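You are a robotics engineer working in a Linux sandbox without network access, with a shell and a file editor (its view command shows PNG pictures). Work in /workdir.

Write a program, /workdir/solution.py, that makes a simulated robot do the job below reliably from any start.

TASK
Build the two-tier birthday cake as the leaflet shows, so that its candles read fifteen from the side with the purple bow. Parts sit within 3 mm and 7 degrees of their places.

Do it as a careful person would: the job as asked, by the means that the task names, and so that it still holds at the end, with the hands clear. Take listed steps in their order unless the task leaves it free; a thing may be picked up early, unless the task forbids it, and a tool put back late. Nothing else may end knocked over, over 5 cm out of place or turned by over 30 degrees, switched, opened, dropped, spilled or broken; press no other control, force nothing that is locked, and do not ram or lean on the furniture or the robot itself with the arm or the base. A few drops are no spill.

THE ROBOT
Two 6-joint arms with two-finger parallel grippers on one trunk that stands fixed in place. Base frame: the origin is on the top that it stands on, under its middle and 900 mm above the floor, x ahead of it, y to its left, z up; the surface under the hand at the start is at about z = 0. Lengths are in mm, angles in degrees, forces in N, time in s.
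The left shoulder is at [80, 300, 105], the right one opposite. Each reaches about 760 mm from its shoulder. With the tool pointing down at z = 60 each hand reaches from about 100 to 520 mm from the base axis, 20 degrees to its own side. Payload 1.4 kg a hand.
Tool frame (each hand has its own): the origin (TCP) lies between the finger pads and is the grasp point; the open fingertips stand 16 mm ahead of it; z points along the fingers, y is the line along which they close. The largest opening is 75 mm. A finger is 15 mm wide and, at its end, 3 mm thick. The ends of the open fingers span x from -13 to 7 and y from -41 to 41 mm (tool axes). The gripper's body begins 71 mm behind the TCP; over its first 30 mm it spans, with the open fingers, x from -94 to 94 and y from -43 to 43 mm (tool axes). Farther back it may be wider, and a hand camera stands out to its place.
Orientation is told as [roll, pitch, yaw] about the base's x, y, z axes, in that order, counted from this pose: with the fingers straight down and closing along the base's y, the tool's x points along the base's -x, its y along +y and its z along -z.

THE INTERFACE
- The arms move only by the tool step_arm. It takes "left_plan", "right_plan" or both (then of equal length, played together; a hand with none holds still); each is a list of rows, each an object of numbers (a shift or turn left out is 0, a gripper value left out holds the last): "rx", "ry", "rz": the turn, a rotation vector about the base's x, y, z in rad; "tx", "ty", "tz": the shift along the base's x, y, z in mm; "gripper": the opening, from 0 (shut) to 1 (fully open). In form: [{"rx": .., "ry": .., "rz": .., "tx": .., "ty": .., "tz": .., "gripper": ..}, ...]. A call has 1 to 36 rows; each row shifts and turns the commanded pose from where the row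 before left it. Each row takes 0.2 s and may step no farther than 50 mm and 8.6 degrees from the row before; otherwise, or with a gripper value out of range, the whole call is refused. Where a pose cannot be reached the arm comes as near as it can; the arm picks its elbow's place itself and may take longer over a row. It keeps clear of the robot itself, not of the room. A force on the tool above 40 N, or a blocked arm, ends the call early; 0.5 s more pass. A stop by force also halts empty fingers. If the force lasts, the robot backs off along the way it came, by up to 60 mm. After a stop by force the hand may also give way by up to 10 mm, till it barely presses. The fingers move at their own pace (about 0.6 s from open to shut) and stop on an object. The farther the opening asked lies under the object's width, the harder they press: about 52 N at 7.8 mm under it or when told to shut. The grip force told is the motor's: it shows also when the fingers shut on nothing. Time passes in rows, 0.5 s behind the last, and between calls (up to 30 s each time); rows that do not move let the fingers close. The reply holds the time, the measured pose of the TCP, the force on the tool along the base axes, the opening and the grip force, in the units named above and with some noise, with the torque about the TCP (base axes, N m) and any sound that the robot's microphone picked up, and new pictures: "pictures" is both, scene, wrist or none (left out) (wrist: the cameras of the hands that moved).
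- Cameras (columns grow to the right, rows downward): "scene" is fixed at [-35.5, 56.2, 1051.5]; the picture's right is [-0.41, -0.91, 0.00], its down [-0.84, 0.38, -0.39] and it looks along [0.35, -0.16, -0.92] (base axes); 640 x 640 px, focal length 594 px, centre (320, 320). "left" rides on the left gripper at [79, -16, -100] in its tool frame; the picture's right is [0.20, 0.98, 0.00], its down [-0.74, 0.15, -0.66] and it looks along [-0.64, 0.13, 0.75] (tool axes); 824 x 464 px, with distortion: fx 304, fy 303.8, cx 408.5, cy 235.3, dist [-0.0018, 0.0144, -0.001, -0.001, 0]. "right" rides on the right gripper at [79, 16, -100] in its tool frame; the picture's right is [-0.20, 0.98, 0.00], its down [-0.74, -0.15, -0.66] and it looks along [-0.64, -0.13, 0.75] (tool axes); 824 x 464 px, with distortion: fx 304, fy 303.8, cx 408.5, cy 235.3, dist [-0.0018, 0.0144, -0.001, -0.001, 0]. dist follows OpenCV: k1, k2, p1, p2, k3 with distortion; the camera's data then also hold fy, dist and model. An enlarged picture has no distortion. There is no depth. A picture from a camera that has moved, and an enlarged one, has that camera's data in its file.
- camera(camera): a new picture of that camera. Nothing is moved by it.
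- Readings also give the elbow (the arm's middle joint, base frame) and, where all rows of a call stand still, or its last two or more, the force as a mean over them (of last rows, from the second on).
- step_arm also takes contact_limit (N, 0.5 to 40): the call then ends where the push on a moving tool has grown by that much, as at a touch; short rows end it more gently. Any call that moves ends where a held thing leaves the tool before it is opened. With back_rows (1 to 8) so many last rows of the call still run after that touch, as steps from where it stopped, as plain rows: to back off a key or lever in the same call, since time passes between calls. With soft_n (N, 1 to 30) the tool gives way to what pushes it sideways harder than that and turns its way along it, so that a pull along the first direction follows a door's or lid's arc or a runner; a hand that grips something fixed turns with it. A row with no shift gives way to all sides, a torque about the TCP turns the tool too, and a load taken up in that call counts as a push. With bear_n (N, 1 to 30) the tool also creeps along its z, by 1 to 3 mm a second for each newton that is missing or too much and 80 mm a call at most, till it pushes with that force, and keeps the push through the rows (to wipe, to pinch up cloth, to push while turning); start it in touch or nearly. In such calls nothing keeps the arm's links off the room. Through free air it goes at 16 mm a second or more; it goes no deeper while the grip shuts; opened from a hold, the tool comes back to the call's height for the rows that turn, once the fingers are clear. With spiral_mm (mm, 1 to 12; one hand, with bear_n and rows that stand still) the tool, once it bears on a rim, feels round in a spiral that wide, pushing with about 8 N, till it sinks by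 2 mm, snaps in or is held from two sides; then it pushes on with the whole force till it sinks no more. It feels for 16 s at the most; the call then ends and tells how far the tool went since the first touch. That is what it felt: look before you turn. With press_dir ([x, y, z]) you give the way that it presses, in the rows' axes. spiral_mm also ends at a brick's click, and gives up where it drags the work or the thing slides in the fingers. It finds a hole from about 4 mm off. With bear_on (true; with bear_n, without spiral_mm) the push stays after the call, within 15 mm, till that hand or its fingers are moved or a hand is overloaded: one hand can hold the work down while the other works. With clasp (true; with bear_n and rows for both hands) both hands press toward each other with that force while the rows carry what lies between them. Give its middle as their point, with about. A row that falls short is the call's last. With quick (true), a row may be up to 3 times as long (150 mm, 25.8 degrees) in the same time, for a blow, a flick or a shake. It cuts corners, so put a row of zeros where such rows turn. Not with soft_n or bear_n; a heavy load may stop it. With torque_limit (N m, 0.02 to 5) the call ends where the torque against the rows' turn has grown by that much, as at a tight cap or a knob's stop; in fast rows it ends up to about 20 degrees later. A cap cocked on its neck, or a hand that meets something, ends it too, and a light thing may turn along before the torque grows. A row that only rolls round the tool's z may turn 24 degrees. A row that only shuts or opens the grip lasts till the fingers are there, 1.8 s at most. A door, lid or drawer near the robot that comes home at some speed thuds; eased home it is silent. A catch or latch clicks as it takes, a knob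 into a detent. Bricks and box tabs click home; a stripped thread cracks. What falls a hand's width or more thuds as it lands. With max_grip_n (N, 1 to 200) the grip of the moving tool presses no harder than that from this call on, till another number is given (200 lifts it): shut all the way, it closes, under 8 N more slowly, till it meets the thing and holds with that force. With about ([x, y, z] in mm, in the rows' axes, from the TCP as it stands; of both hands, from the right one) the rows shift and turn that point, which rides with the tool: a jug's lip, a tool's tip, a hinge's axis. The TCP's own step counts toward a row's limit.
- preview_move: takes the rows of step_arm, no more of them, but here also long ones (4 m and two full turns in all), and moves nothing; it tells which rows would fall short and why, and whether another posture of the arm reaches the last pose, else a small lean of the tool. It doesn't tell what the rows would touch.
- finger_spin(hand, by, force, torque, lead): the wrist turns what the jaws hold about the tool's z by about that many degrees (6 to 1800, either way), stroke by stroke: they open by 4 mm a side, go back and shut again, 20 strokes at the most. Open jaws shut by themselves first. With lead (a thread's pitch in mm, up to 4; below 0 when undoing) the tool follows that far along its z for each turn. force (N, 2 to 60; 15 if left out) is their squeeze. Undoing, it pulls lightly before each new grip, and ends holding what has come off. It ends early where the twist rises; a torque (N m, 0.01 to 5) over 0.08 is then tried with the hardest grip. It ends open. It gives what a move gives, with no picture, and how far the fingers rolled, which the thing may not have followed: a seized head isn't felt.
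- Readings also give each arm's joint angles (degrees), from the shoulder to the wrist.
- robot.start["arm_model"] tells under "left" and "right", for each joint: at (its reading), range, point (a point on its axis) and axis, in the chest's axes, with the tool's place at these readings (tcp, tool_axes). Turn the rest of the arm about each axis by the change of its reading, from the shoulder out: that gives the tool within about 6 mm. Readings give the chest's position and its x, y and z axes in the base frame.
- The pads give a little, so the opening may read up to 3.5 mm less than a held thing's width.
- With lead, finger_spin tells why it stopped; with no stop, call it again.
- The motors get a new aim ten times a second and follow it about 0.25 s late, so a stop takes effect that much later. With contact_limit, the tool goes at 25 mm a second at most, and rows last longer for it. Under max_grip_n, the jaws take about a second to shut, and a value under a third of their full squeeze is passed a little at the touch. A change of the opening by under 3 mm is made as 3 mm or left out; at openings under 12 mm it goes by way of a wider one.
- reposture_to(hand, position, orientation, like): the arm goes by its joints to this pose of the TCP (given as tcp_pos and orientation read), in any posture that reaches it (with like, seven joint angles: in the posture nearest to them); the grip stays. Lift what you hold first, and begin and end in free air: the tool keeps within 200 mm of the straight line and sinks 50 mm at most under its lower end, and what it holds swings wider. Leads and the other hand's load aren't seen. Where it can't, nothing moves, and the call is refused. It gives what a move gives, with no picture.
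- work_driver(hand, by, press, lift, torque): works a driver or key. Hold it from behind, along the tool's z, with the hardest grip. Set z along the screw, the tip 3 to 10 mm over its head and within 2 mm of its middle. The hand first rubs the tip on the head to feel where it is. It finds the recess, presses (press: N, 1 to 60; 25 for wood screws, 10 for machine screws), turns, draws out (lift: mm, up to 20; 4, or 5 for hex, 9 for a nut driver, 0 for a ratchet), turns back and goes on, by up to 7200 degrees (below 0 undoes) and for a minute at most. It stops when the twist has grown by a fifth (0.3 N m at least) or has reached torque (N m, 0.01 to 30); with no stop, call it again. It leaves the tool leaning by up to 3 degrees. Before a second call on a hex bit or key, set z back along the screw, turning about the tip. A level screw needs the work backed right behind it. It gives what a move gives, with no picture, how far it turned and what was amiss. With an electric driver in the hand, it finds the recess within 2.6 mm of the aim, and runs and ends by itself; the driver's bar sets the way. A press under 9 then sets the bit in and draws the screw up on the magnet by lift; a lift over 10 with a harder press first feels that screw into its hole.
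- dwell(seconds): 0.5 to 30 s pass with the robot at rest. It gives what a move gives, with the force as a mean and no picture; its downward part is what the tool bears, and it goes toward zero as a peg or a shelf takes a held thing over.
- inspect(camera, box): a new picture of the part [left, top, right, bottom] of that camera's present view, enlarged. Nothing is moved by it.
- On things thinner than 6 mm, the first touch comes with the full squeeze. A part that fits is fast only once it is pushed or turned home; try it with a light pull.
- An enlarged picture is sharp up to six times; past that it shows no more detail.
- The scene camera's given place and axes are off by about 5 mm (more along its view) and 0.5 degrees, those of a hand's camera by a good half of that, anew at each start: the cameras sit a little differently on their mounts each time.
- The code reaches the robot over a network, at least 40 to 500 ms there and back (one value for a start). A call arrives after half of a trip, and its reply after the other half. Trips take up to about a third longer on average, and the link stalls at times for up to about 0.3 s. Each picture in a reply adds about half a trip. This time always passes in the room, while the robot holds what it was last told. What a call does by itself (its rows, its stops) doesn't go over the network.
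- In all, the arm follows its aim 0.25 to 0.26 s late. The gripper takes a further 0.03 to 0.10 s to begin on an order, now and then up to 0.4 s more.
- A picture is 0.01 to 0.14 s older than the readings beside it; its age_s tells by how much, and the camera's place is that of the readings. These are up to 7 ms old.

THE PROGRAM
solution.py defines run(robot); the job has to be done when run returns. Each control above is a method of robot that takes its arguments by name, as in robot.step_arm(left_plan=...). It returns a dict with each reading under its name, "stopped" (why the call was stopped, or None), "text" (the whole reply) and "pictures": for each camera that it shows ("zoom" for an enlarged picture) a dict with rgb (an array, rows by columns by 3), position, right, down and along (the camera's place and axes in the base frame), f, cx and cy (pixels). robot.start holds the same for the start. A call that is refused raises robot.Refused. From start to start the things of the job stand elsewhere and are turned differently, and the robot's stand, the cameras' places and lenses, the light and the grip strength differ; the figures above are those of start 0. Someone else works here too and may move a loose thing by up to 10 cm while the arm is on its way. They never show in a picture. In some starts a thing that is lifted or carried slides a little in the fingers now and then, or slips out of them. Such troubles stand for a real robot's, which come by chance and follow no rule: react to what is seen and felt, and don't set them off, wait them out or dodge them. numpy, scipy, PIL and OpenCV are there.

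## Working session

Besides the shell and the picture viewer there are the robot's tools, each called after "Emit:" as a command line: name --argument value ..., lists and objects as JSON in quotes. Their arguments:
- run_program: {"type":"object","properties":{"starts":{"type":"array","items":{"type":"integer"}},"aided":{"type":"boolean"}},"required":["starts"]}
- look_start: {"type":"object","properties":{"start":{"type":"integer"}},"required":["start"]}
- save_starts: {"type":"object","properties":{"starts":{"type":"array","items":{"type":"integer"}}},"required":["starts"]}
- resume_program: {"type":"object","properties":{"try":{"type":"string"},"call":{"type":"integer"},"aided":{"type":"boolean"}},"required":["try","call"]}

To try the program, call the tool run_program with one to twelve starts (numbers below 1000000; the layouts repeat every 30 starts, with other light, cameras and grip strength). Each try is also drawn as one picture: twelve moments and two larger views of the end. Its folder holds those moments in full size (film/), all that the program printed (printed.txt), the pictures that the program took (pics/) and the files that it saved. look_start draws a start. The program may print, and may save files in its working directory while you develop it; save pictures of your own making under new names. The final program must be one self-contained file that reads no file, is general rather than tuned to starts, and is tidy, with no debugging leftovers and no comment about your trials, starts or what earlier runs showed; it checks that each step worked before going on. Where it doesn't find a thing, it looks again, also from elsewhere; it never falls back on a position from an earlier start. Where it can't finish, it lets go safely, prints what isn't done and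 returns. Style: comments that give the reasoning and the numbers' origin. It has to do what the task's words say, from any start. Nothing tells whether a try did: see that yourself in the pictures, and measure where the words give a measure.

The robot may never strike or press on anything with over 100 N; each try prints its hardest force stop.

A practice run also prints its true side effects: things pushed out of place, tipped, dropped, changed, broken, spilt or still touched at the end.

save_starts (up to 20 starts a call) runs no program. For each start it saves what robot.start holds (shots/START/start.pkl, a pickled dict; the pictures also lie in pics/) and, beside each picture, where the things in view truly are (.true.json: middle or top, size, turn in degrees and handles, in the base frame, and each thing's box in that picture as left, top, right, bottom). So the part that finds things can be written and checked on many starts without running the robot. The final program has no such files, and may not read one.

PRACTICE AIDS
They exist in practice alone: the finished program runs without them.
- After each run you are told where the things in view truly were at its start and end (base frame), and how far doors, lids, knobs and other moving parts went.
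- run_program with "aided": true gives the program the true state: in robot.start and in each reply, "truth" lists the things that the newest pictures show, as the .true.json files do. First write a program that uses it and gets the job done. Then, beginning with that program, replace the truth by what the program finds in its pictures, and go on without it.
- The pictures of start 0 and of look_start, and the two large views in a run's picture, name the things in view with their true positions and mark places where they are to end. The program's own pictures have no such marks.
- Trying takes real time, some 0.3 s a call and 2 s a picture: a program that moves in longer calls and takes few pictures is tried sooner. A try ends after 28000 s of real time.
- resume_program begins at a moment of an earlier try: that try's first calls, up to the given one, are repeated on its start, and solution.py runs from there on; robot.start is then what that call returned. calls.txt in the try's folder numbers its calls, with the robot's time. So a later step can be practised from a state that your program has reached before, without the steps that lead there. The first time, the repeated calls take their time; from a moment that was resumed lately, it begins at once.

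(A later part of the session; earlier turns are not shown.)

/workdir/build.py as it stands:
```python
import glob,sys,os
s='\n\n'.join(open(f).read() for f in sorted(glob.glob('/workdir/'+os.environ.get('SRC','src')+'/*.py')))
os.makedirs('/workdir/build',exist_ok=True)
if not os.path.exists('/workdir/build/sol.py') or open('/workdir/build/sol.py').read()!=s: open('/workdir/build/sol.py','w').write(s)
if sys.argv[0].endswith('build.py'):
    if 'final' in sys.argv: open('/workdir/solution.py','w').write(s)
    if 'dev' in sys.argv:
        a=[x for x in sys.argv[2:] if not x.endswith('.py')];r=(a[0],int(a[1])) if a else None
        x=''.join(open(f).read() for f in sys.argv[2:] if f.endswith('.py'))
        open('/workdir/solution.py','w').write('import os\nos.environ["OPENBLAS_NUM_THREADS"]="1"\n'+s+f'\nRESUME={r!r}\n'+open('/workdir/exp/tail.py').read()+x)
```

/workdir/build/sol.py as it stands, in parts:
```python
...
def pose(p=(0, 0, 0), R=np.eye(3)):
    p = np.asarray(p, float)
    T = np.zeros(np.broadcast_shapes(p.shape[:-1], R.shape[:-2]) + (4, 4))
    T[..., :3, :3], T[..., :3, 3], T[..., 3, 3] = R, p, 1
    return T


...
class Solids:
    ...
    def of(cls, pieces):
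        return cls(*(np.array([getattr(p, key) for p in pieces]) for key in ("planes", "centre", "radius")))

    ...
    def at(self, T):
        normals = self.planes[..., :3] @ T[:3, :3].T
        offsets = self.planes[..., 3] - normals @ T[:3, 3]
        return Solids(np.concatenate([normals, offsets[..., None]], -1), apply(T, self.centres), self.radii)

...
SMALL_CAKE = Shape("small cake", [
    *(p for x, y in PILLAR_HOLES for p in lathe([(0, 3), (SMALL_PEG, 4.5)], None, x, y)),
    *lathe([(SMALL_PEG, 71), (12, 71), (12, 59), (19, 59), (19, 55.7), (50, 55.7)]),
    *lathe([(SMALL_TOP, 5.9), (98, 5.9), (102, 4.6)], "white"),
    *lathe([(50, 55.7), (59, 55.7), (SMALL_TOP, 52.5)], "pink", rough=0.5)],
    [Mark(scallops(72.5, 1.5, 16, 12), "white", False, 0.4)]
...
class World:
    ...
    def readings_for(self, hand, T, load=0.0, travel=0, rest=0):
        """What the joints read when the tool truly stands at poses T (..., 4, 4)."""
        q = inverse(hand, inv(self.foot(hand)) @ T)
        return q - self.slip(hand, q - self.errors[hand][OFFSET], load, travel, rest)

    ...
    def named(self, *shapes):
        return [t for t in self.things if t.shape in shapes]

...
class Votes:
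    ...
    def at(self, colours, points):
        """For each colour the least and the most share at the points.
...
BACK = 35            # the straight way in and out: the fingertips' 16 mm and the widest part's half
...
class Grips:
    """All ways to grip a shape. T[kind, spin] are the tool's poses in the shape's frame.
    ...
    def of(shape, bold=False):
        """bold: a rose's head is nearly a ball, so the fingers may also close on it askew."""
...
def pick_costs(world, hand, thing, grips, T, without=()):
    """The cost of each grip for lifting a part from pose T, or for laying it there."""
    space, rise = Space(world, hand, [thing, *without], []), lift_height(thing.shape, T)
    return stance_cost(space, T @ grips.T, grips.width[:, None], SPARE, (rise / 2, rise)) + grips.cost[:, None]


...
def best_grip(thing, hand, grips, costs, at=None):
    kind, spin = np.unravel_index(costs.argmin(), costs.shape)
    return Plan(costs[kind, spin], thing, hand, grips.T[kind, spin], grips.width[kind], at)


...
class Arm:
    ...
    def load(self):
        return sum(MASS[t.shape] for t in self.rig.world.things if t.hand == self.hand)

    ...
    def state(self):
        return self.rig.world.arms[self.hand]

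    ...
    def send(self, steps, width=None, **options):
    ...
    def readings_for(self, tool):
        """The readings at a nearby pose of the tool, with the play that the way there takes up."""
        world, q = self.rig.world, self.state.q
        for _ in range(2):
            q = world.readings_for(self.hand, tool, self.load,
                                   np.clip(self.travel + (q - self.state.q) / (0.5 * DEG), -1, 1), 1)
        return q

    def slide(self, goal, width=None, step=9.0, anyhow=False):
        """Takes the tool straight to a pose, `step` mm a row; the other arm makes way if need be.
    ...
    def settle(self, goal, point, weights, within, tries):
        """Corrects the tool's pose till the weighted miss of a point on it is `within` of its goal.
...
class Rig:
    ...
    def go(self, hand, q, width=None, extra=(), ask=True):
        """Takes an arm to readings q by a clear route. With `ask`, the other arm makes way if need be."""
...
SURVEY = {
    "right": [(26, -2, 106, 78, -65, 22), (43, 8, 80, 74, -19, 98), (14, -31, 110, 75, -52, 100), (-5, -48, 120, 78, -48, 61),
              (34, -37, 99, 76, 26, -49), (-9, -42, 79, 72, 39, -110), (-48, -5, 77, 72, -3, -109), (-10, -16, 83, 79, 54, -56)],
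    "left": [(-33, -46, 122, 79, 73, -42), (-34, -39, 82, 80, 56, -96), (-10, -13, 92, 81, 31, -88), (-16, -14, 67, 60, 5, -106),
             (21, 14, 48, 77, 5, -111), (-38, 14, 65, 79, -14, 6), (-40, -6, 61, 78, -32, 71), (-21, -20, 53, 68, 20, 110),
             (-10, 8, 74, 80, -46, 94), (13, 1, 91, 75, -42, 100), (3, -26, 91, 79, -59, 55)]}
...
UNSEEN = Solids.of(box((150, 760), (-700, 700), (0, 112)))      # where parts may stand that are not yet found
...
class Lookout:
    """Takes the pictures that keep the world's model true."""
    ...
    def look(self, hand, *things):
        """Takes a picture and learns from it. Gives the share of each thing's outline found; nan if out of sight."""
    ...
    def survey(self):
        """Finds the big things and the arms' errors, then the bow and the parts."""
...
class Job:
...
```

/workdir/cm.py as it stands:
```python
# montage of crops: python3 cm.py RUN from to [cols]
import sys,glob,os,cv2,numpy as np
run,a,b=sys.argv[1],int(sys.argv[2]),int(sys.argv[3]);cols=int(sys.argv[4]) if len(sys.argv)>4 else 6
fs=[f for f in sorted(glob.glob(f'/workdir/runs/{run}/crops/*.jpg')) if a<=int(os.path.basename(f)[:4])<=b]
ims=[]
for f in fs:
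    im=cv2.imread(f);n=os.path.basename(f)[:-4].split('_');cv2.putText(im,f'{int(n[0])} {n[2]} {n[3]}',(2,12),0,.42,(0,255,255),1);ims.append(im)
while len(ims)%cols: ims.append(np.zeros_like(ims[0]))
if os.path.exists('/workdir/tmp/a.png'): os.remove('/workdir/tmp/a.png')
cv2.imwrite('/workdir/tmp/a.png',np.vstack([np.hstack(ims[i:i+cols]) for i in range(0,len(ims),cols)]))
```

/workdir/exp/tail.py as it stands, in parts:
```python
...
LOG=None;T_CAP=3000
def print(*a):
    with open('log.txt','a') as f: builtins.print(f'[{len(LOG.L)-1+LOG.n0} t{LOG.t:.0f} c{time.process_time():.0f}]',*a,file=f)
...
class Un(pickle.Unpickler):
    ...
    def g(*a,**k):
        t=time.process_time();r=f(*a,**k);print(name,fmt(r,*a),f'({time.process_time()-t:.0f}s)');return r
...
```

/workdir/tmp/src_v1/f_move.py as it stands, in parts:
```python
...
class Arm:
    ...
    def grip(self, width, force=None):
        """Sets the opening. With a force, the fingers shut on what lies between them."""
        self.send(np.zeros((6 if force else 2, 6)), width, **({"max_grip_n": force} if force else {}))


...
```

```bash
cd /workdir; cat src/b_shapes.py | sed -n 95,238p
```

```text
        self.radius = np.linalg.norm(corners - self.middle[:3, 3], axis=1).max()

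    def samples(self):
        """For each colour, the top's first, some points that have it and some just beside them."""
        cloud = np.random.default_rng(0).uniform(self.corners.min(0) - 9, self.corners.max(0) + 9, (20000, 3))
        clear, found = self.solids.gap(cloud, 0) > 3, {}
        for colour in dict.fromkeys(p.colour for p in self.pieces[::-1] if p.colour):
            gap = Solids.of([p for p in self.pieces if p.colour == colour]).gap(cloud, 0)
            found[colour] = cloud[gap < -1.2][:20], cloud[clear & (gap < 8)][:24]
        return found

    def skin(self):
        """Up to 60 corners, spread over the shape, that stand for it in tests of clearance."""
        corners = np.vstack([p.corners for p in self.pieces])
        chosen, apart = [], np.linalg.norm(corners - corners.mean(0), axis=1)
        while len(chosen) < 60 and apart.max() > 11:
            chosen.append(corners[apart.argmax()])
            apart = np.minimum(apart, np.linalg.norm(corners - chosen[-1], axis=1))
        return np.array(chosen)

    def moved(self, T, twist):
        """Poses T changed by twists in the shape's own axes, about its middle."""
        return T @ self.middle @ from_twist(twist) @ inv(self.middle)

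    def squeezed(self, direction, ratio):
        """The shape squeezed to `ratio` of its width in a level direction; it bulges by 2 % across that."""
        along, across = unit(direction * (1, 1, 0)), unit(cross(direction, UP))
        M = np.eye(3) + (ratio - 1) * np.outer(along, along) + 0.02 * np.outer(across, across)
        return Shape(self.name, [Piece(p.corners @ M, p.colour, p.rough) for p in self.pieces],
                     [Mark(m.points @ M, m.colour, m.hole, m.rough) for m in self.marks])


def circle(radius, z, x=0.0, y=0.0, n=FACETS):
    a = 2 * np.pi * np.arange(n) / n
    return np.c_[x + radius * np.cos(a), y + radius * np.sin(a), np.full(n, z)]


def lathe(profile, colour=None, x=0.0, y=0.0, rough=0.15):
    """A stack of cones through (z, radius) pairs; 1.004 makes the facets straddle the circle."""
    return [Piece(np.vstack([circle(1.004 * r0, z0, x, y), circle(1.004 * r1, z1, x, y)]), colour, rough)
            for (z0, r0), (z1, r1) in zip(profile, profile[1:]) if z1 > z0]


def box(xs, ys, zs, colour=None, rough=0.15):
    return [Piece(list(itertools.product(xs, ys, zs)), colour, rough)]


def stroke(path):
    """A candle's digit: lines 8 mm wide through (y, z above the digit's foot), 12 mm deep."""
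    pieces = []
    for a, b in zip(np.array(path, float), np.array(path[1:], float)):
        turn = np.arctan2(b[1] - a[1], b[0] - a[0]) + np.linspace(-90, 90, 6) * DEG
        cap = 4.1 * np.c_[np.cos(turn), np.sin(turn)]
        pieces.append(Piece([(x, y, z + CANDLE_PEG) for y, z in np.vstack([b + cap, a - cap]) for x in (-6, 6)],
                            "purple", 0.3))
    return pieces


def border(corners, step):
    corners = np.array(corners, float)
    return np.vstack([np.linspace(a, b, int(np.linalg.norm(b - a) / step) + 2)[1:-1]
                      for a, b in zip(corners, np.roll(corners, -1, 0))])


def scallops(radius, depth, count, z):
    ring = circle(1, 0, n=8 * count)
    return ring * (radius + depth * np.cos(count * np.arctan2(ring[:, 1:2], ring[:, :1]))) + (0, 0, z)


BIG_TOP, SMALL_TOP, SMALL_PEG, CANDLE_PEG = 80.0, 62.0, 8.0, 18.0
PILLAR_HOLES = [(31.9 * a, 31.9 * b) for a in (1, -1) for b in (1, -1)]
ROSE_HOLES = {"yellow rose": [(78.8, 0.0), (-78.8, 0.0)], "red rose": [(0.0, 78.8), (0.0, -78.8)]}
SLOTS = {"candle 1": (30.0, -18.0), "candle 5": (30.0, 18.0)}

BIG_CAKE = Shape("large cake", lathe([(0, 120), (3, 120), (3, 106), (12, 106), (12, 101), (BIG_TOP, 101)]), [
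    *(Mark(circle(8, BIG_TOP, x, y), "icing", rough=0.5) for x, y in PILLAR_HOLES),
    *(Mark(circle(4, BIG_TOP, x, y, 12), "icing", rough=0.5) for holes in ROSE_HOLES.values() for x, y in holes),
    Mark(circle(119.8, 3.5, n=120), "gold", False, 0.7)])
PILLAR = Shape("pillar", lathe([(0, 3.5), (7, 7), (32, 7), (32, 12), (37, 12), (42, 9), (80, 9), (85, 12), (94, 12)],
                               "white"), round_=True)
ROSES = {name: Shape(name, lathe([(0, 1), (5, 2.55), (24, 2.55)], "green")
                     + lathe([(24, 7), (33, 15), (37, 15), (47, 7.5)], name.split()[0], rough=RAGGED), round_=True)
         for name in ROSE_HOLES}
SMALL_CAKE = Shape("small cake", [
    *(p for x, y in PILLAR_HOLES for p in lathe([(0, 3), (SMALL_PEG, 4.5)], None, x, y)),
    *lathe([(SMALL_PEG, 71), (12, 71), (12, 59), (19, 59), (19, 55.7), (50, 55.7)]),
    *lathe([(SMALL_TOP, 5.9), (98, 5.9), (102, 4.6)], "white"),
    *lathe([(50, 55.7), (59, 55.7), (SMALL_TOP, 52.5)], "pink", rough=0.5)],
    [Mark(scallops(72.5, 1.5, 16, 12), "white", False, 0.4)]
    + [Mark(border([(x + 2.3 * a, y + 5.3 * b, SMALL_TOP) for a, b in ((1, 1), (-1, 1), (-1, -1), (1, -1))], 1.6), "icing")
       for x, y in SLOTS.values()])
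CROWN = Shape("crown", lathe([(0, 9.6), (39, 9.6), (46, 15), (58, 16)], "gold", rough=0.25) + lathe([(58, 16), (70, 19)]),
              round_=True)
BLADE = box((-1.8, 1.8), (-5, 5), (0, CANDLE_PEG))
CANDLES = {
    "candle 1": Shape("candle 1", BLADE + stroke([(-7.4, 4), (7.4, 4)]) + stroke([(0.6, 4), (0.6, 42.2), (-8.2, 34.3)])),
    "candle 5": Shape("candle 5", BLADE + stroke([(8, 42.2), (-6, 42.2), (-6.7, 25.6), (-1, 27.4), (6, 24.7), (9.3, 16),
                                                 (6.5, 7.4), (-0.5, 4), (-5.5, 5.5), (-9.2, 9)]))}

PLANK = box((-139.3, 139.3), (-129.3, 129.3), (0, 9), "wood", 0.7)
RAIL_HOLES = (-93, -31, 31, 93)
BOARDS = {
    "left": Shape("trimmings board",
                  PLANK + box((-78, -42), (-120, 120), (9, 44)) + box((42, 78), (-120, 120), (9, 36)),
                  [Mark(circle(r, z, x, y, n), "wood", rough=0.3)
                   for x, z, r, n in ((-60, 43.5, 7.6, 20), (60, 35.4, 3.3, 12)) for y in RAIL_HOLES]),
    "right": Shape("tier board", PLANK + box((83, 117), (-112, 17), (10, 30)) + lathe([(10, 5), (30, 5)], None, 100, 85)
                   + box((-96, 5), (-77, -63), (10, 30)) + box((-96, 5), (23, 37), (10, 30)))}
PAGE = [(96, -210, 3), (96, 210, 3), (-54, 210, 265), (-54, -210, 265)]
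LEAFLET = Shape("leaflet", [Piece(PAGE + [(-97, y, 0) for y in (-210, 210)])],
                [Mark(border(PAGE, 9), "white", False, 1.5)])
BOTTLE = Shape("bottle", lathe([(0, 33), (165, 33), (212, 15)]), round_=True)


def finger_part(*sections):
    """From sections (z, least x, greatest x, thickness); y counts from the finger's inner face."""
    return Piece([(x, y, z) for z, x0, x1, thick in sections for x in (x0, x1) for y in (0, thick)])


FINGER_SECTIONS = [(16, -1, 5, 2.5), (4, -12, 7, 5.5), (-28, -40, 8, 15), (-42, -62, 8, 30), (-64, -62, 8, 30)]
FINGER = [finger_part(*FINGER_SECTIONS[:3]), finger_part(*FINGER_SECTIONS[2:]),
          finger_part((-42, -62, -60, 30), (-48, -97, -60, 20), (-60, -97, -60, 20))]
FINGERS = {s: Solids.of([Piece(p.corners * (1, s, 1)) for p in FINGER]) for s in (1, -1)}
PALM = Solids.of(box((-95, 6), (-47, 47), (-84, -54)) + lathe([(-195, 30), (-80, 30)], None, -44))
LENS = {hand: Solids.of(box((72, 102), (-18 * s - 14, -18 * s + 14), (-126, -96))
                        + box((-20, 80), (-20 * s, 6 * s), (-120, -106))) for hand, s in SIDE.items()}
LINK = {length: Solids.of(lathe([(-35, 38), (length + 35, 38)])) for length in (UPPER_ARM, FOREARM, WRIST_LINK)}


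def gripper_solids(hand, width, with_camera=True):
    sets = [FINGERS[s].at(pose((0, s * width / 2, 0))) for s in (1, -1)] + [PALM]
    return Solids.join(sets + [LENS[hand]] * with_camera)


def arm_solids(hand, q, width, with_camera=True):
    tool, points = chain(hand, q)
    across = rot(2, q[0])[:, 1]
    sets = [gripper_solids(hand, width, with_camera).at(tool)]
    sets += [link.at(pose(a, frame(b - a, across))) for link, a, b in zip(LINK.values(), points, points[1:])]
    outward = cross(points[2] - points[3], across)
    sets.append(LINK[WRIST_LINK].at(pose(points[3] - unit(outward) * 10, frame(-outward, across))))
    return Solids.join(sets)
```

```bash
cd /workdir; python3 cm.py 038_start223 30 40 2>&1 | cut -c1-260; python3 - <<'EOF'
import pickle
for r,a in (('038_start223',35),('038_start220',47),('038_start222',46)):
    L=pickle.load(open(f'/workdir/runs/{r}/log.pkl','rb'))
    for n,k,x in L[a:a+7]:
        if n=='step_arm': print(r,x['time'],[y.get('gripper',None) and round(y['gripper']*75,1) for y in k['right_plan']][:2],k.get('max_grip_n'),x['right_gripper_width'],x['right_finger_force'],x['right_force'],x['stopped'])
EOF
```

```text
Traceback (most recent call last):
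  File "/workdir/cm.py", line 10, in <module>
    cv2.imwrite('/workdir/tmp/a.png',np.vstack([np.hstack(ims[i:i+cols]) for i in range(0,len(ims),cols)]))
                                     ~~~~~~~~~^^^^^^^^^^^^^^^^^^^^^^^^^^^^^^^^^^^^^^^^^^^^^^^^^^^^^^^^^^^^
ValueError: need at least one array to concatenate
038_start223 87.0 [15.2, None] 200 15.3 0.0 [2.7, -0.1, 1.1] None
038_start223 89.9 [8.5, None] 6 9.6 3.8 [-0.1, 0.4, 0.4] stopped in row 2 (right hand): the held thing left the tool; the commanded pose is now the measured one
038_start223 91.1 [None, None] None 9.3 2.8 [1.3, 0.5, 0.3] stopped in row 2 (right hand): the held thing left the tool; the commanded pose is now the measured one
038_start223 92.5 [18.3, None] None 18.4 0.1 [0.2, 0.0, 0.2] None
038_start223 94.6 [None, None] None 18.4 0.0 [0.0, -1.2, -3.1] None
038_start220 94.3 [20.0] None 19.7 0.0 [-0.5, 0.9, 1.0] None
038_start220 95.9 [8.5, None] 6 11.0 7.9 [-0.8, 1.2, 1.5] None
038_start220 96.7 [None] None 10.7 5.2 [0.3, 0.3, 1.5] None
038_start220 97.6 [None] None 10.4 4.8 [-0.8, 0.8, 1.8] None
038_start220 99.4 [None] 9.5 12.2 0.1 [0.5, 0.7, 1.8] stopped in row 1 (right hand): the held thing left the tool; the commanded pose is now the measured one
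038_start220 100.5 [None, None] None 9.0 4.8 [-1.7, 1.0, -1.0] None
038_start220 101.7 [18.0, None] None 18.0 0.1 [0.6, 0.1, -0.5] None
038_start222 88.7 [14.9, None] 200 14.7 0.0 [0.3, 1.0, 0.7] None
038_start222 89.7 [20.0] None 19.9 0.0 [0.2, 0.1, 0.9] None
038_start222 91.3 [8.5, None] 6 11.2 8.3 [-0.6, 0.1, 3.4] None
038_start222 92.1 [None] None 10.8 5.1 [0.4, -0.5, 3.7] None
038_start222 92.8 [None] None 10.5 4.3 [0.6, 0.7, 3.0] None
038_start222 94.1 [None] 9.5 8.8 18.8 [-1.0, -0.1, 2.2] None
038_start222 94.8 [None] None 9.8 4.0 [-0.1, 0.0, 1.0] stopped in row 1 (right hand): the held thing left the tool; the commanded pose is now the measured one
```

```bash
cd /workdir; python3 tmp/gs5.py | awk '$1<14.6 || $1>15.6' | cut -c1-150; cat exp/z4.py | head -40
```

```text
13.9 021_121 a 8.5 L1.5 rows1 +0.8s 11.0/4 11.3/3 11.3/4 11.3/4 L11.3/4 11.3/4 L10.7/7
14.2 021_125 a 8.5 L1.5 rows1 +0.7s 10.4/4 10.4/3 10.4/4 10.4/4 L10.4/5 10.4/5 L9.7/7
14.3 017_ 95 a 8.7 L7   rows2 +0.4s 11.2/4 15.4/0 L9.0/0!
14.5 019_106 a 8.7 L6   rows2 +0.5s 11.6/5 9.9/19 7.3/52!
15.7 015_ 68 a 0.0 L5   rows2 +1.1s 10.3/4 10.3/4 10.3/4 10.3/4 10.3/5 10.3/4 10.1/3
15.7 020_115 a 8.5 L5   rows2 +0.5s 8.6/23 11.3/0!
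15.7 020_119 a 8.5 L5   rows2 +0.9s 10.5/4 10.5/4 10.5/4 10.8/4 L10.1/8 9.8/7 9.8/6
15.7 027_187 a 8.5 L6   rows1 +0.9s 9.2/3 9.4/5 9.5/5 9.5/5 L9.4/10 9.2/9 9.0/9
15.8 016_ 75 a 8.3 L6   rows2 +1.1s 10.6/3 10.6/4 10.6/4 10.6/3 L10.6/4 10.6/4 10.6/4
15.8 016_ 83 a 8.3 L6   rows2 +1.1s 10.3/4 10.3/5 10.5/5 10.5/6 L10.5/5 10.5/6 10.5/5
15.8 019_ 99 a 8.7 L7   rows2 +1.1s 10.1/2 10.1/2 10.1/4 10.1/3 L9.6/9 9.6/8 9.6/8
15.8 020_111 a 8.5 L5   rows2 +1.1s 10.5/6 10.4/5 10.4/4 10.4/5 L9.9/8 9.9/8 9.9/7
15.9 016_ 76 a 8.9 L7   rows2 +0.2s 10.9/16 10.7/4 10.7/4 10.7/5 L9.6/11 9.6/5 9.6/6
15.9 016_ 82 a 8.5 L7.9 rows2 +0.4s 11.1/8 10.8/6 10.5/5 9.3/22 9.3/0! 9.3/0
15.9 019_100 a 8.7 L4   rows2 +1.2s 10.1/4 10.3/4 10.4/5 10.4/5 L10.4/5 10.4/5 10.5/5
15.9 020_114 a 0.0 L5   rows2 +0.7s 11.2/7 10.8/5 10.7/4 10.7/3 L8.8/19 8.1/48 7.4/8
16.0 015_ 64 a 0.0 L5   rows2 +1.0s 10.7/4 10.9/5 10.9/4 10.9/4 11.1/6 10.9/5 10.5/3
16.0 016_ 79 a 8.3 L6   rows2 +1.0s 10.6/3 10.6/3 10.6/4 10.6/4 L10.6/4 10.6/4 10.6/4
16.0 020_109 a 8.5 L5   rows2 +0.9s 10.8/4 11.0/4 11.0/4 11.0/4 L10.1/6 10.1/6 9.9/6
16.0 020_113 a 8.5 L5   rows2 +1.0s 10.5/3 10.5/3 10.5/2 10.5/3 L9.9/8 9.7/8 9.7/6
16.0 020_116 a 0.0 L5   rows2 +1.2s 10.4/3 10.4/3 10.4/2 10.4/3 L9.9/7 9.5/8 9.5/7
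16.0 020_118 a 0.0 L5   rows2 +1.1s 8.8/26 8.0/22 7.2/19 7.2/17 6.8/6 6.8/6
16.0 027_195 a 8.5 L6   rows1 +0.8s 10.6/4 10.4/4 10.4/4 10.6/5 L10.8/6 11.0/6
16.0 027_198 a 8.5 L6   rows1 +0.8s 10.7/4 10.4/3 10.4/3 10.4/3 L10.0/9 9.8/7 9.8/6
16.1 019_ 98 a 8.7 L6   rows2 +1.0s 10.5/4 10.8/4 10.8/4 10.8/5 L9.9/6 9.9/6 9.9/6
16.2 017_ 87 a 8.7 L7   rows2 +0.9s 10.8/5 10.3/4 L10.0/9 9.7/7 9.7/6 9.7/6 9.7/6
16.2 020_110 a 0.0 L5   rows2 +1.2s 11.1/4 11.1/5 11.1/4 11.1/4 L10.0/6 9.9/6 9.9/5
16.4 019_105 a 8.7 L6   rows2 +1.0s 10.8/2 10.8/3 10.8/2 10.8/2 L10.4/9 10.0/7 9.6/6
16.4 027_197 a 8.5 L6   rows1 +0.7s 11.3/4
16.4 027_200 a 8.5 L6   rows1 +0.7s 10.3/4 10.3/5 10.4/5 10.4/5 L10.4/5 10.4/5 10.4/4
16.5 020_108 a 0.0 L5   rows2 +0.7s 11.5/4 11.2/4 11.2/4 11.2/4 L10.5/7 10.2/5 10.0/8
16.6 020_112 a 0.0 L5   rows2 +1.1s 11.2/4 11.2/4 11.2/3 11.2/3 L10.4/6 9.8/9 9.7/7
16.8 027_183 a 8.5 L6   rows1 +0.5s 11.2/9
16.9 026_ 30 a 8.5 L5   rows2 +0.6s 11.2/6 10.7/3 L9.1/21 9.4/33 9.6/4! 9.4/3! 9.1/0
17.4 017_ 90 a 8.7 L7   rows2 +0.8s 10.1/38 9.9/4 L9.7/9 9.5/8 9.5/8 9.5/7 9.5/7
25.8 014_ 53 a 8.0 L9.5 rows6 +3.4s 9.2/23 8.3/0!
25.9 015_ 67 a 0.0 L4   rows2 +1.8s 10.8/3 10.8/3 10.8/3 10.8/3 10.8/3 10.8/3 10.8/3
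26.2 015_ 63 a 0.0 L4   rows2 +1.8s 10.9/2 10.9/2 10.9/2 10.9/2 10.9/2 10.9/2 11.2/3
26.3 015_ 71 a 0.0 L4   rows2 +1.3s 11.2/6 10.9/4 10.9/4 10.9/4 10.9/3 10.9/4 10.3/4
26.4 014_ 56 a 7.5 L7.8 rows6 +2.7s 9.4/5 9.4/6 9.4/5 9.4/6 9.4/6 9.4/5 9.4/6
26.4 014_ 58 a 7.0 L9.5 rows6 +2.8s 10.1/7 9.9/6 9.9/5 9.9/5 9.9/6 9.9/5 9.9/6
26.4 014_ 59 a 0.0 L7.8 rows6 +2.9s 10.1/20 9.4/5 9.6/6 9.6/5 9.6/6 9.6/6 9.6/6
def run(robot):
    T=[robot.start['time']]
    def go(w=None,**k):
        rows=[{'tx':0} if x is None else {'gripper':x/75} for x in (w if isinstance(w,list) else [w])]
        r=robot.step_arm(right_plan=rows,**k);d=r['time']-T[0];T[0]=r['time']
        return f"{r['right_gripper_width']}/{r['right_finger_force']:.0f}@{d:.1f}{'!' if r['stopped'] else ''}"
    with open('log.txt','w') as f:
        def S(*seq):
            t=go(15.5,max_grip_n=200)
            for s in seq:
                w,lim=s if isinstance(s,tuple) else (s,None)
                t+=f" | {'' if w is None else w}{'' if lim is None else f' L{lim}'}: "+go(w,**({} if lim is None else {'max_grip_n':lim}))
            print(t,file=f,flush=True)
        S(10.2,10.2,10.9,10.4,9.8,10.6,11.2,10.9)
        S(7,10.9,10.4,9.8,9.0,8.5,10,11.0,11.4)
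        S(11.1,10.8,10.2,9.5,10.5)
        S(11.1,8.1,9,10.5)
        S(8.8,9.3,10.5,10.9)
        S(8.8,10.5,10.9)
        S(8.8,(None,6),(None,1),(None,6),(None,12),(None,6))
        S((0,6),(None,1),(None,6),(None,30),(None,6),(None,12),(None,15),(None,9))
        S(7,(None,6),(None,12),(None,7))
        S([8.8,10.5],None)
        S([10.2,10.9],None)
        S([7,10.5],None)
        S([7,None,10.5],None)
        S([5,10.5],None)
        S([11.1,10.5],None)
        S([10.2,7,10.5],None)
    print('end')
```

```bash
cd /workdir; cat > exp/z8.py <<'EOF'

SURVEY.pop('left')
def _run(robot):
    s=int(os.getcwd().split('start')[-1])
    Lookout.find_bow=Lookout.cover=Lookout.find_missing=lambda *a:None
    job=Job(robot);job.eyes.survey();w=job.world;rig=job.rig;sm=w.named(SMALL_CAKE)[0];g=Grips.of(SMALL_CAKE);h='right';arm=job.arms[h]
    W=np.diag([1,1,.7,25,25,25])
    def rd(): return f' {arm.state.width}/{arm.squeeze:.0f}'
    c=pick_costs(w,h,sm,g,sm.T)+20*((sm.T@g.T)[...,0,2]<0)
    p=best_grip(sm,h,g,c)
    def tool(b): return sm.T@p.grip@pose((0,0,-b))
    rig.go(h,w.readings_for(h,tool(BACK)),26,[UNSEEN.at(pose((0,0,-30)))])
    for b in (BACK/2,0):
        job.eyes.look(h,sm);arm.slide(tool(b),26);arm.settle(tool(b),np.zeros(3),W,2.5 if b else 1.5,2)
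    combos=[(a,L) for a in (15.5,16.5,26) for L in (1.5,3.5)]
    for k in range(14):
        a,L=combos[(k+s)%6]
        arm.send(np.zeros((1,6)),30,max_grip_n=200);arm.send(np.zeros((18,6)),a)
        t0=LOG.t;arm.send(np.zeros((1,6)));base=LOG.t-t0
        t=f'a{a} L{L} w0 {arm.state.width} |';t0=LOG.t
        try:
            arm.send(np.zeros((1,6)),0,max_grip_n=L);t+=rd()+f'@{LOG.t-t0-base:.1f}';ws=[arm.state.width]
            for i in range(3): arm.send(np.zeros((1,6)));t+=rd();ws.append(arm.state.width)
            if ws[0]<10.95 and ws[-1]>9.9:
                t0=LOG.t;arm.send(np.zeros((1,6)),max_grip_n=7.5);t+=' R'+rd()+f'@{LOG.t-t0-base:.1f}'
                for i in range(2): arm.send(np.zeros((1,6)));t+=rd()
        except Setback: t+=rd()+'!'
        print('SHUT',k,t)
        try: arm.send(np.zeros((1,6)),20)
        except Setback: pass
    print('end')
EOF
python3 build.py dev exp/z8.py
```

```text
(no output)
```

Emit:
run_program --starts '[227,228,229,230,231]' --aided true

```text
start 227: the program ran to its end; ended at 269 s after 173 calls; force stops 0; side effects: none; picture: runs/039_start227/film.png
truly, at the start (base frame, mm): large pink cake middle [213.0, -51.0, 40.0], turned -178.0 degrees; white cake pillar middle [541.0, 144.0, 57.0], turned -11.0 degrees; white cake pillar middle [414.0, 288.0, 57.0], turned -179.0 degrees; white cake pillar middle [291.0, 336.0, 57.0], turned -76.0 degrees; white cake pillar middle [538.0, 286.0, 57.0], turned -5.0 degrees; red rose pick middle [451.0, -4.0, 11.0], turned 40.0 degrees; red rose pick middle [576.0, 379.0, 22.0], turned 21.0 degrees; yellow rose pick middle [429.0, 67.0, 22.0], turned 128.0 degrees; yellow rose pick middle [272.0, 175.0, 17.0], turned 116.0 degrees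; small pink cake middle [333.0, -347.0, 73.0], turned -91.0 degrees; purple one candle middle [189.0, -279.0, 44.0], turned -91.0 degrees; purple five candle middle [187.0, -354.0, 44.0], turned -91.0 degrees; gold crown topper middle [169.0, -475.0, 45.0], turned 92.0 degrees; dark trimmings board middle [418.0, 255.0, 22.0], turned -90.0 degrees; water bottle cap middle [382.0, 412.0, 7.0], turned -90.0 degrees; dark tier board middle [287.0, -366.0, 15.0], turned -91.0 degrees
truly, at the end (base frame, mm): large pink cake middle [213.0, -51.0, 40.0], turned -178.0 degrees; white cake pillar middle [541.0, 144.0, 57.0], turned -11.0 degrees; white cake pillar middle [414.0, 288.0, 57.0], turned -179.0 degrees; white cake pillar middle [291.0, 336.0, 57.0], turned -76.0 degrees; white cake pillar middle [538.0, 286.0, 57.0], turned -5.0 degrees; red rose pick middle [451.0, -4.0, 11.0], turned 40.0 degrees; red rose pick middle [576.0, 379.0, 22.0], turned 21.0 degrees; yellow rose pick middle [429.0, 67.0, 22.0], turned 128.0 degrees; yellow rose pick middle [272.0, 175.0, 17.0], turned 116.0 degrees; small pink cake middle [333.0, -347.0, 73.0], turned -92.0 degrees; purple one candle middle [189.0, -279.0, 44.0], turned -91.0 degrees; purple five candle middle [188.0, -354.0, 44.0], turned -91.0 degrees; gold crown topper middle [169.0, -475.0, 45.0], turned 92.0 degrees; dark tier board middle [287.0, -366.0, 15.0], turned -91.0 degrees; leaflet middle [555.0, -114.0, 133.0], turned -91.0 degrees; purple mug middle [669.0, -509.0, 46.0], turned -29.0 degrees
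[173 t269 c8] end | setbacks 0

start 228: the program ran to its end; ended at 291 s after 151 calls; force stops 0; side effects: cake top tier broken; picture: runs/039_start228/film.png
truly, at the start (base frame, mm): large pink cake middle [298.0, -30.0, 40.0], turned -178.0 degrees; white cake pillar middle [409.0, 302.0, 33.0], turned 84.0 degrees; white cake pillar middle [465.0, 459.0, 12.0], turned -175.0 degrees; white cake pillar middle [546.0, 153.0, 57.0], turned -2.0 degrees; white cake pillar middle [325.0, 211.0, 57.0], turned -138.0 degrees; red rose pick middle [424.0, 267.0, 25.0], turned -26.0 degrees; yellow rose pick middle [313.0, 265.0, 21.0], turned -63.0 degrees; yellow rose pick middle [433.0, 181.0, 21.0], turned 33.0 degrees; small pink cake middle [320.0, -327.0, 73.0], turned -86.0 degrees; purple one candle middle [171.0, -272.0, 44.0], turned -86.0 degrees; purple five candle middle [176.0, -347.0, 44.0], turned -86.0 degrees; gold crown topper middle [231.0, -460.0, 45.0], turned 40.0 degrees; dark trimmings board middle [418.0, 255.0, 22.0], turned -90.0 degrees; water bottle cap middle [382.0, 412.0, 7.0], turned -90.0 degrees; dark tier board middle [276.0, -350.0, 15.0], turned -86.0 degrees; leaflet middle [554.0, -144.0, 133.0], turned -92.0 degrees
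truly, at the end (base frame, mm): large pink cake middle [298.0, -30.0, 40.0], turned -178.0 degrees; white cake pillar middle [409.0, 302.0, 33.0], turned 84.0 degrees; white cake pillar middle [465.0, 459.0, 12.0], turned -175.0 degrees; white cake pillar middle [546.0, 153.0, 57.0], turned -2.0 degrees; white cake pillar middle [325.0, 211.0, 57.0], turned -138.0 degrees; red rose pick middle [424.0, 267.0, 25.0], turned -26.0 degrees; red rose pick middle [617.0, 202.0, 11.0], turned -67.0 degrees; yellow rose pick middle [313.0, 265.0, 21.0], turned -63.0 degrees; small pink cake middle [319.0, -328.0, 73.0], turned -84.0 degrees; purple five candle middle [176.0, -347.0, 44.0], turned -86.0 degrees; gold crown topper middle [231.0, -460.0, 45.0], turned 40.0 degrees; dark tier board middle [276.0, -350.0, 15.0], turned -86.0 degrees; leaflet middle [554.0, -144.0, 133.0], turned -92.0 degrees; purple mug middle [592.0, -440.0, 46.0], turned -22.0 degrees; water bottle cap middle [382.0, 412.0, 7.0], turned -90.0 degrees; dark trimmings board middle [418.0, 255.0, 22.0], turned -90.0 degrees
[151 t291 c7] end | setbacks 0

start 229: the program ran to its end; ended at 239 s after 145 calls; force stops 0; side effects: cake top tier broken; picture: runs/039_start229/film.png
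truly, at the start (base frame, mm): large pink cake middle [305.0, -159.0, 40.0], turned -85.0 degrees; white cake pillar middle [305.0, 147.0, 57.0], turned 144.0 degrees; white cake pillar middle [552.0, 245.0, 57.0], turned 23.0 degrees; white cake pillar middle [420.0, 142.0, 57.0], turned 139.0 degrees; white cake pillar middle [305.0, 211.0, 57.0], turned 171.0 degrees; red rose pick middle [601.0, 65.0, 22.0], turned -129.0 degrees; red rose pick middle [394.0, 93.0, 34.0], turned 85.0 degrees; yellow rose pick middle [304.0, 104.0, 21.0], turned -10.0 degrees; small pink cake middle [337.0, -479.0, 73.0], turned -89.0 degrees; purple one candle middle [191.0, -416.0, 44.0], turned -89.0 degrees; purple five candle middle [192.0, -491.0, 44.0], turned -89.0 degrees; gold crown topper middle [117.0, -471.0, 14.0], turned 84.0 degrees; water bottle cap middle [382.0, 312.0, 7.0], turned -90.0 degrees; leaflet middle [548.0, -220.0, 133.0], turned -90.0 degrees; dark trimmings board middle [418.0, 155.0, 22.0], turned -90.0 degrees; dark tier board middle [292.0, -499.0, 15.0], turned -89.0 degrees
truly, at the end (base frame, mm): large pink cake middle [305.0, -159.0, 40.0], turned -85.0 degrees; white cake pillar middle [305.0, 147.0, 57.0], turned 144.0 degrees; white cake pillar middle [552.0, 245.0, 57.0], turned 23.0 degrees; white cake pillar middle [420.0, 142.0, 57.0], turned 139.0 degrees; white cake pillar middle [305.0, 211.0, 57.0], turned 171.0 degrees; red rose pick middle [601.0, 65.0, 22.0], turned -129.0 degrees; red rose pick middle [394.0, 93.0, 34.0], turned 85.0 degrees; yellow rose pick middle [304.0, 104.0, 21.0], turned -10.0 degrees; small pink cake middle [336.0, -479.0, 73.0], turned -91.0 degrees; purple one candle middle [191.0, -416.0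, 44.0], turned -89.0 degrees; purple five candle middle [192.0, -491.0, 44.0], turned -89.0 degrees; gold crown topper middle [117.0, -471.0, 14.0], turned 84.0 degrees; dark tier board middle [292.0, -499.0, 15.0], turned -89.0 degrees; leaflet middle [548.0, -220.0, 133.0], turned -90.0 degrees; purple mug middle [683.0, -567.0, 46.0], turned 7.0 degrees
[145 t239 c8] end | setbacks 0

start 230: the program ran to its end; ended at 258 s after 151 calls; force stops 0; side effects: cake top tier broken; picture: runs/039_start230/film.png
truly, at the start (base frame, mm): large pink cake middle [272.0, -149.0, 40.0], turned 95.0 degrees; white cake pillar middle [387.0, -37.0, 12.0], turned 36.0 degrees; white cake pillar middle [530.0, 209.0, 57.0], turned -13.0 degrees; white cake pillar middle [296.0, 197.0, 57.0], turned -142.0 degrees; white cake pillar middle [412.0, 179.0, 57.0], turned -130.0 degrees; red rose pick middle [502.0, 3.0, 22.0], turned -87.0 degrees; yellow rose pick middle [229.0, 66.0, 11.0], turned -175.0 degrees; yellow rose pick middle [434.0, 45.0, 25.0], turned 63.0 degrees; small pink cake middle [332.0, -411.0, 73.0], turned -88.0 degrees; purple one candle middle [184.0, -353.0, 44.0], turned -88.0 degrees; purple five candle middle [187.0, -428.0, 44.0], turned -88.0 degrees; gold crown topper middle [118.0, -560.0, 14.0], turned 2.0 degrees; water bottle cap middle [382.0, 312.0, 7.0], turned -90.0 degrees; leaflet middle [558.0, -237.0, 133.0], turned -90.0 degrees; dark trimmings board middle [418.0, 155.0, 22.0], turned -90.0 degrees; dark tier board middle [288.0, -433.0, 15.0], turned -88.0 degrees
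truly, at the end (base frame, mm): large pink cake middle [272.0, -149.0, 40.0], turned 95.0 degrees; white cake pillar middle [530.0, 209.0, 57.0], turned -13.0 degrees; white cake pillar middle [412.0, 179.0, 57.0], turned -130.0 degrees; yellow rose pick middle [434.0, 45.0, 25.0], turned 63.0 degrees; small pink cake middle [332.0, -411.0, 73.0], turned -86.0 degrees; purple one candle middle [184.0, -353.0, 44.0], turned -88.0 degrees; purple five candle middle [187.0, -428.0, 44.0], turned -88.0 degrees; gold crown topper middle [118.0, -560.0, 14.0], turned 2.0 degrees; dark tier board middle [288.0, -433.0, 15.0], turned -88.0 degrees; leaflet middle [558.0, -237.0, 133.0], turned -90.0 degrees; purple mug middle [607.0, -622.0, 46.0], turned -12.0 degrees; zested lime middle [730.0, -360.0, 27.0], turned -159.0 degrees; small black dish middle [755.0, -375.0, 15.0], turned -90.0 degrees
[151 t258 c8] end | setbacks 0

start 231: the program ran to its end; ended at 274 s after 178 calls; force stops 0; side effects: none; picture: runs/039_start231/film.png
truly, at the start (base frame, mm): large pink cake middle [267.0, -27.0, 40.0], turned -96.0 degrees; white cake pillar middle [270.0, 383.0, 47.0], turned 133.0 degrees; white cake pillar middle [302.0, 223.0, 57.0], turned 43.0 degrees; white cake pillar middle [411.0, 279.0, 33.0], turned -98.0 degrees; white cake pillar middle [317.0, 160.0, 57.0], turned 179.0 degrees; red rose pick middle [419.0, 341.0, 32.0], turned 123.0 degrees; red rose pick middle [547.0, 261.0, 32.0], turned 25.0 degrees; yellow rose pick middle [551.0, 156.0, 32.0], turned 4.0 degrees; yellow rose pick middle [407.0, 203.0, 21.0], turned -90.0 degrees; small pink cake middle [325.0, -313.0, 73.0], turned -86.0 degrees; purple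 one candle middle [176.0, -258.0, 44.0], turned -86.0 degrees; purple five candle middle [181.0, -333.0, 44.0], turned -86.0 degrees; gold crown topper middle [207.0, -176.0, 14.0], turned 159.0 degrees; dark trimmings board middle [418.0, 255.0, 22.0], turned -90.0 degrees; water bottle cap middle [382.0, 412.0, 7.0], turned -90.0 degrees; dark tier board middle [282.0, -336.0, 15.0], turned -86.0 degrees
truly, at the end (base frame, mm): large pink cake middle [267.0, -27.0, 40.0], turned -96.0 degrees; white cake pillar middle [270.0, 383.0, 47.0], turned 133.0 degrees; white cake pillar middle [302.0, 223.0, 57.0], turned 43.0 degrees; white cake pillar middle [411.0, 279.0, 33.0], turned -98.0 degrees; white cake pillar middle [317.0, 160.0, 57.0], turned 179.0 degrees; red rose pick middle [419.0, 341.0, 32.0], turned 123.0 degrees; red rose pick middle [547.0, 261.0, 32.0], turned 25.0 degrees; yellow rose pick middle [551.0, 156.0, 32.0], turned 4.0 degrees; yellow rose pick middle [407.0, 203.0, 21.0], turned -90.0 degrees; small pink cake middle [325.0, -314.0, 73.0], turned -86.0 degrees; purple five candle middle [181.0, -333.0, 44.0], turned -86.0 degrees; gold crown topper middle [207.0, -176.0, 14.0], turned 159.0 degrees; dark tier board middle [282.0, -336.0, 15.0], turned -86.0 degrees; leaflet middle [554.0, -140.0, 133.0], turned -92.0 degrees; purple mug middle [630.0, -465.0, 46.0], turned 16.0 degrees; water bottle cap middle [382.0, 412.0, 7.0], turned -90.0 degrees
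[178 t274 c9] end | setbacks 0
```

```bash
cd /workdir; for d in runs/039_start*; do echo $d; grep SHUT $d/log.txt | cut -d' ' -f5-; done
```

```text
runs/039_start227
0 a26 L3.5 w0 26.2 | 11.3/6@1.0 11.1/4 10.8/3 10.8/3
1 a15.5 L1.5 w0 15.9 | 10.3/3@1.1 10.3/3 10.3/3 10.3/3 R 10.0/4@0.5 10.0/4 10.0/4
2 a15.5 L3.5 w0 15.1 | 11.6/3@0.2 11.6/2 10.3/17 9.7/4
3 a16.5 L1.5 w0 16.7 | 10.8/3@1.0 10.8/3 10.8/3 10.8/3 R 10.5/4@0.5 10.5/5 10.3/4
4 a16.5 L3.5 w0 16.2 | 10.8/2@0.9 10.8/3 10.8/2 10.8/2 R 10.5/4@0.5 10.3/3 10.3/3
5 a26 L1.5 w0 26.2 | 10.8/3@1.5 10.8/2 10.8/2 10.8/2 R 10.5/4@0.6 10.3/5 10.3/4
6 a26 L3.5 w0 26.2 | 11.3/5@0.7 11.1/4 10.8/4 10.8/2
7 a15.5 L1.5 w0 15.7 | 10.5/15@0.3 10.0/4 10.0/3 10.0/4 R 10.0/4@0.4 10.0/4 10.0/4
8 a15.5 L3.5 w0 15.9 | 10.3/2@1.0 10.3/3 10.5/2 10.5/3 R 10.3/4@0.5 10.0/4 10.0/4
9 a16.5 L1.5 w0 16.2 | 10.8/2@0.9 10.8/2 10.5/2 10.5/2 R 10.5/4@0.6 10.3/4 10.3/4
10 a16.5 L3.5 w0 16.2 | 10.8/2@0.9 10.8/2 10.5/2 10.5/2 R 10.5/4@0.5 10.3/3 10.3/5
11 a26 L1.5 w0 26.2 | 11.6/2@1.0 11.6/1 11.6/1 10.5/17
12 a26 L3.5 w0 26.2 | 11.3/6@1.0 11.1/4 10.8/3 10.8/3
13 a15.5 L1.5 w0 15.7 | 10.0/3@1.1 10.0/3 10.0/3 10.0/3 R 10.0/4@0.0 10.0/5 10.0/4
runs/039_start228
0 a15.5 L1.5 w0 16.1 | 10.8/4@0.9 10.6/3 10.6/3 10.6/3 R 10.6/4@0.0 10.6/4 10.6/3
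1 a15.5 L3.5 w0 15.6 | 9.1/39@1.0 9.1/5 9.1/5 9.1/5
2 a16.5 L1.5 w0 16.1 | 9.1/2@0.8 8.6/4 8.6/5 8.6/4
3 a16.5 L3.5 w0 16.8 | 10.1/4@0.5 10.1/3 10.1/4 10.1/3 R 9.6/4@0.6 9.6/4 9.4/4
4 a26 L1.5 w0 26.4 | 9.1/21@1.2 7.4/4 7.7/5 7.7/5
5 a26 L3.5 w0 25.9 | 7.7/24@1.1 6.7/19 6.5/18 6.5/16
6 a15.5 L1.5 w0 15.6 | 6.2/37@0.4 6.0/6 6.0/6 6.2/5
7 a15.5 L3.5 w0 15.1 | 7.2/5@0.3 7.0/3 7.0/3 7.0/4
8 a16.5 L1.5 w0 16.8 | 5.8/3@1.2 6.0/5 6.2/4 6.2/5
9 a16.5 L3.5 w0 16.3 | 6.0/27@0.7 6.0/6 6.0/6 6.0/6
10 a26 L1.5 w0 26.2 | 6.5/52@1.2 6.0/4 6.0/5 6.2/5
11 a26 L3.5 w0 26.2 | 6.2/52@1.2 6.0/4 6.2/4 6.2/5
12 a15.5 L1.5 w0 15.1 | 7.2/5@0.5 7.0/3 7.0/3 7.0/2
13 a15.5 L3.5 w0 15.8 | 6.0/32@0.6 6.0/5 6.0/6 6.0/6
runs/039_start229
0 a15.5 L3.5 w0 15.5 | 8.8/38@0.9 7.3/29 6.5/25 6.0/22
1 a16.5 L1.5 w0 16.9 | 6.9/17@0.7 6.1/5 6.2/6 6.2/6
2 a16.5 L3.5 w0 16.2 | 6.1/29@0.6 6.0/6 6.1/7 6.1/6
3 a26 L1.5 w0 26.1 | 5.7/52@1.2 5.9/6 6.1/6 6.1/6
4 a26 L3.5 w0 26.1 | 6.2/53@1.2 5.9/4 6.1/4 6.1/5
5 a15.5 L1.5 w0 15.1 | 7.2/5@0.4 7.0/4 6.8/3 6.8/2
6 a15.5 L3.5 w0 15.7 | 5.9/4@1.1 6.0/5 6.0/6 6.1/6
7 a16.5 L1.5 w0 16.1 | 5.7/30@0.7 5.9/4 6.0/6 6.0/6
8 a16.5 L3.5 w0 16.0 | 5.7/4@0.8 5.9/6 6.0/5 6.0/6
9 a26 L1.5 w0 26.0 | 6.2/54@1.1 5.9/4 6.0/5 6.0/5
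10 a26 L3.5 w0 26.0 | 6.1/54@1.4 5.7/4 5.9/4 5.9/5
11 a15.5 L1.5 w0 15.9 | 5.9/5@1.2 5.9/6 5.9/6 5.9/6
12 a15.5 L3.5 w0 15.9 | 6.2/54@0.3 5.6/5 5.7/4 5.9/5
13 a16.5 L1.5 w0 16.8 | 6.1/17@0.6 5.5/5 5.6/5 5.6/5
runs/039_start230
0 a16.5 L1.5 w0 16.3 | 10.9/4@0.9 11.1/5 11.2/6 11.2/5 R 11.1/5@0.0 11.1/6 11.1/5
1 a16.5 L3.5 w0 16.9 | 10.3/4@0.9 10.3/4 10.2/4 10.2/4 R 10.2/4@0.0 10.3/4 10.3/5
2 a26 L1.5 w0 26.2 | 9.0/32@1.6 7.6/24 7.0/20 6.1/4
3 a26 L3.5 w0 26.2 | 6.5/56@1.4 6.1/4 6.3/5 6.5/6
4 a15.5 L1.5 w0 15.4 | 7.5/4@0.4 7.3/3 7.3/3 7.5/5
5 a15.5 L3.5 w0 15.4 | 7.6/4@0.5 7.3/3 7.3/2 5.5/5
6 a16.5 L1.5 w0 16.6 | 6.3/20@0.6 5.8/6 5.8/6 6.0/6
7 a16.5 L3.5 w0 16.9 | 5.8/59@0.6 5.7/4 5.7/5 5.8/5
8 a26 L1.5 w0 25.8 | 5.2/4@1.9 5.5/5 5.5/5 5.5/6
9 a26 L3.5 w0 25.5 | 5.7/4@1.7 5.7/4 5.7/4 5.7/5
10 a15.5 L1.5 w0 15.8 | 5.4/5@1.1 5.5/5 5.5/6 5.5/6
11 a15.5 L3.5 w0 15.4 | 5.5/4@1.1 5.5/5 5.5/5 5.5/5
12 a16.5 L1.5 w0 16.6 | 5.8/20@0.7 5.7/5 5.7/4 5.7/4
13 a16.5 L3.5 w0 16.6 | 5.7/4@1.2 5.7/4 5.7/5 5.7/4
runs/039_start231
0 a16.5 L3.5 w0 16.2 | 10.5/4@1.0 10.5/4 10.5/4 10.4/4 R 10.0/8@0.5 9.9/7 9.7/6
1 a26 L1.5 w0 25.7 | 10.5/2@1.4 10.9/4 10.9/2 10.9/4 R 10.4/7@0.4 10.0/6 10.0/6
2 a26 L3.5 w0 25.8 | 11.1/4@1.5 11.1/3 11.1/3 11.1/3
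3 a15.5 L1.5 w0 15.0 | 11.6/3@0.2 11.4/2 11.2/2 11.2/1
4 a15.5 L3.5 w0 15.3 | 11.7/2@0.4 11.7/2 11.7/3 11.7/2
5 a16.5 L1.5 w0 16.7 | 10.9/3@0.8 10.7/2 11.1/3 10.9/3 R 10.4/7@0.4 10.0/5 10.0/6
6 a16.5 L3.5 w0 16.8 | 10.9/2@0.9 10.9/3 10.9/2 10.9/2 R 10.2/7@0.6 10.0/6 9.9/6
7 a26 L1.5 w0 25.8 | 10.9/2@1.5 10.9/2 10.7/2 10.7/2 R 10.2/7@0.6 10.0/6 9.9/6
8 a26 L3.5 w0 25.8 | 10.9/3@1.8 10.9/2 10.9/3 10.7/2 R 10.2/7@0.5 10.0/6 9.9/6
9 a15.5 L1.5 w0 16.0 | 10.4/3@1.0 10.4/2 10.4/3 10.4/2 R 10.0/8@0.0 9.9/7 9.7/6
10 a15.5 L3.5 w0 15.6 | 10.2/33@0.6 10.2/3 10.2/2 10.2/3 R 9.9/8@0.5 9.7/7 9.5/8
11 a16.5 L1.5 w0 16.7 | 10.7/3@1.0 10.5/2 10.5/2 10.5/2 R 10.2/8@0.0 9.9/7 9.9/6
12 a16.5 L3.5 w0 16.8 | 10.9/4@1.0 10.7/2 10.7/2 10.5/2 R 10.0/7@0.5 9.9/6 9.9/5
13 a26 L1.5 w0 25.8 | 10.7/2@1.5 10.7/2 10.5/2 10.5/2 R 10.0/7@0.5 9.9/6 9.9/5
```

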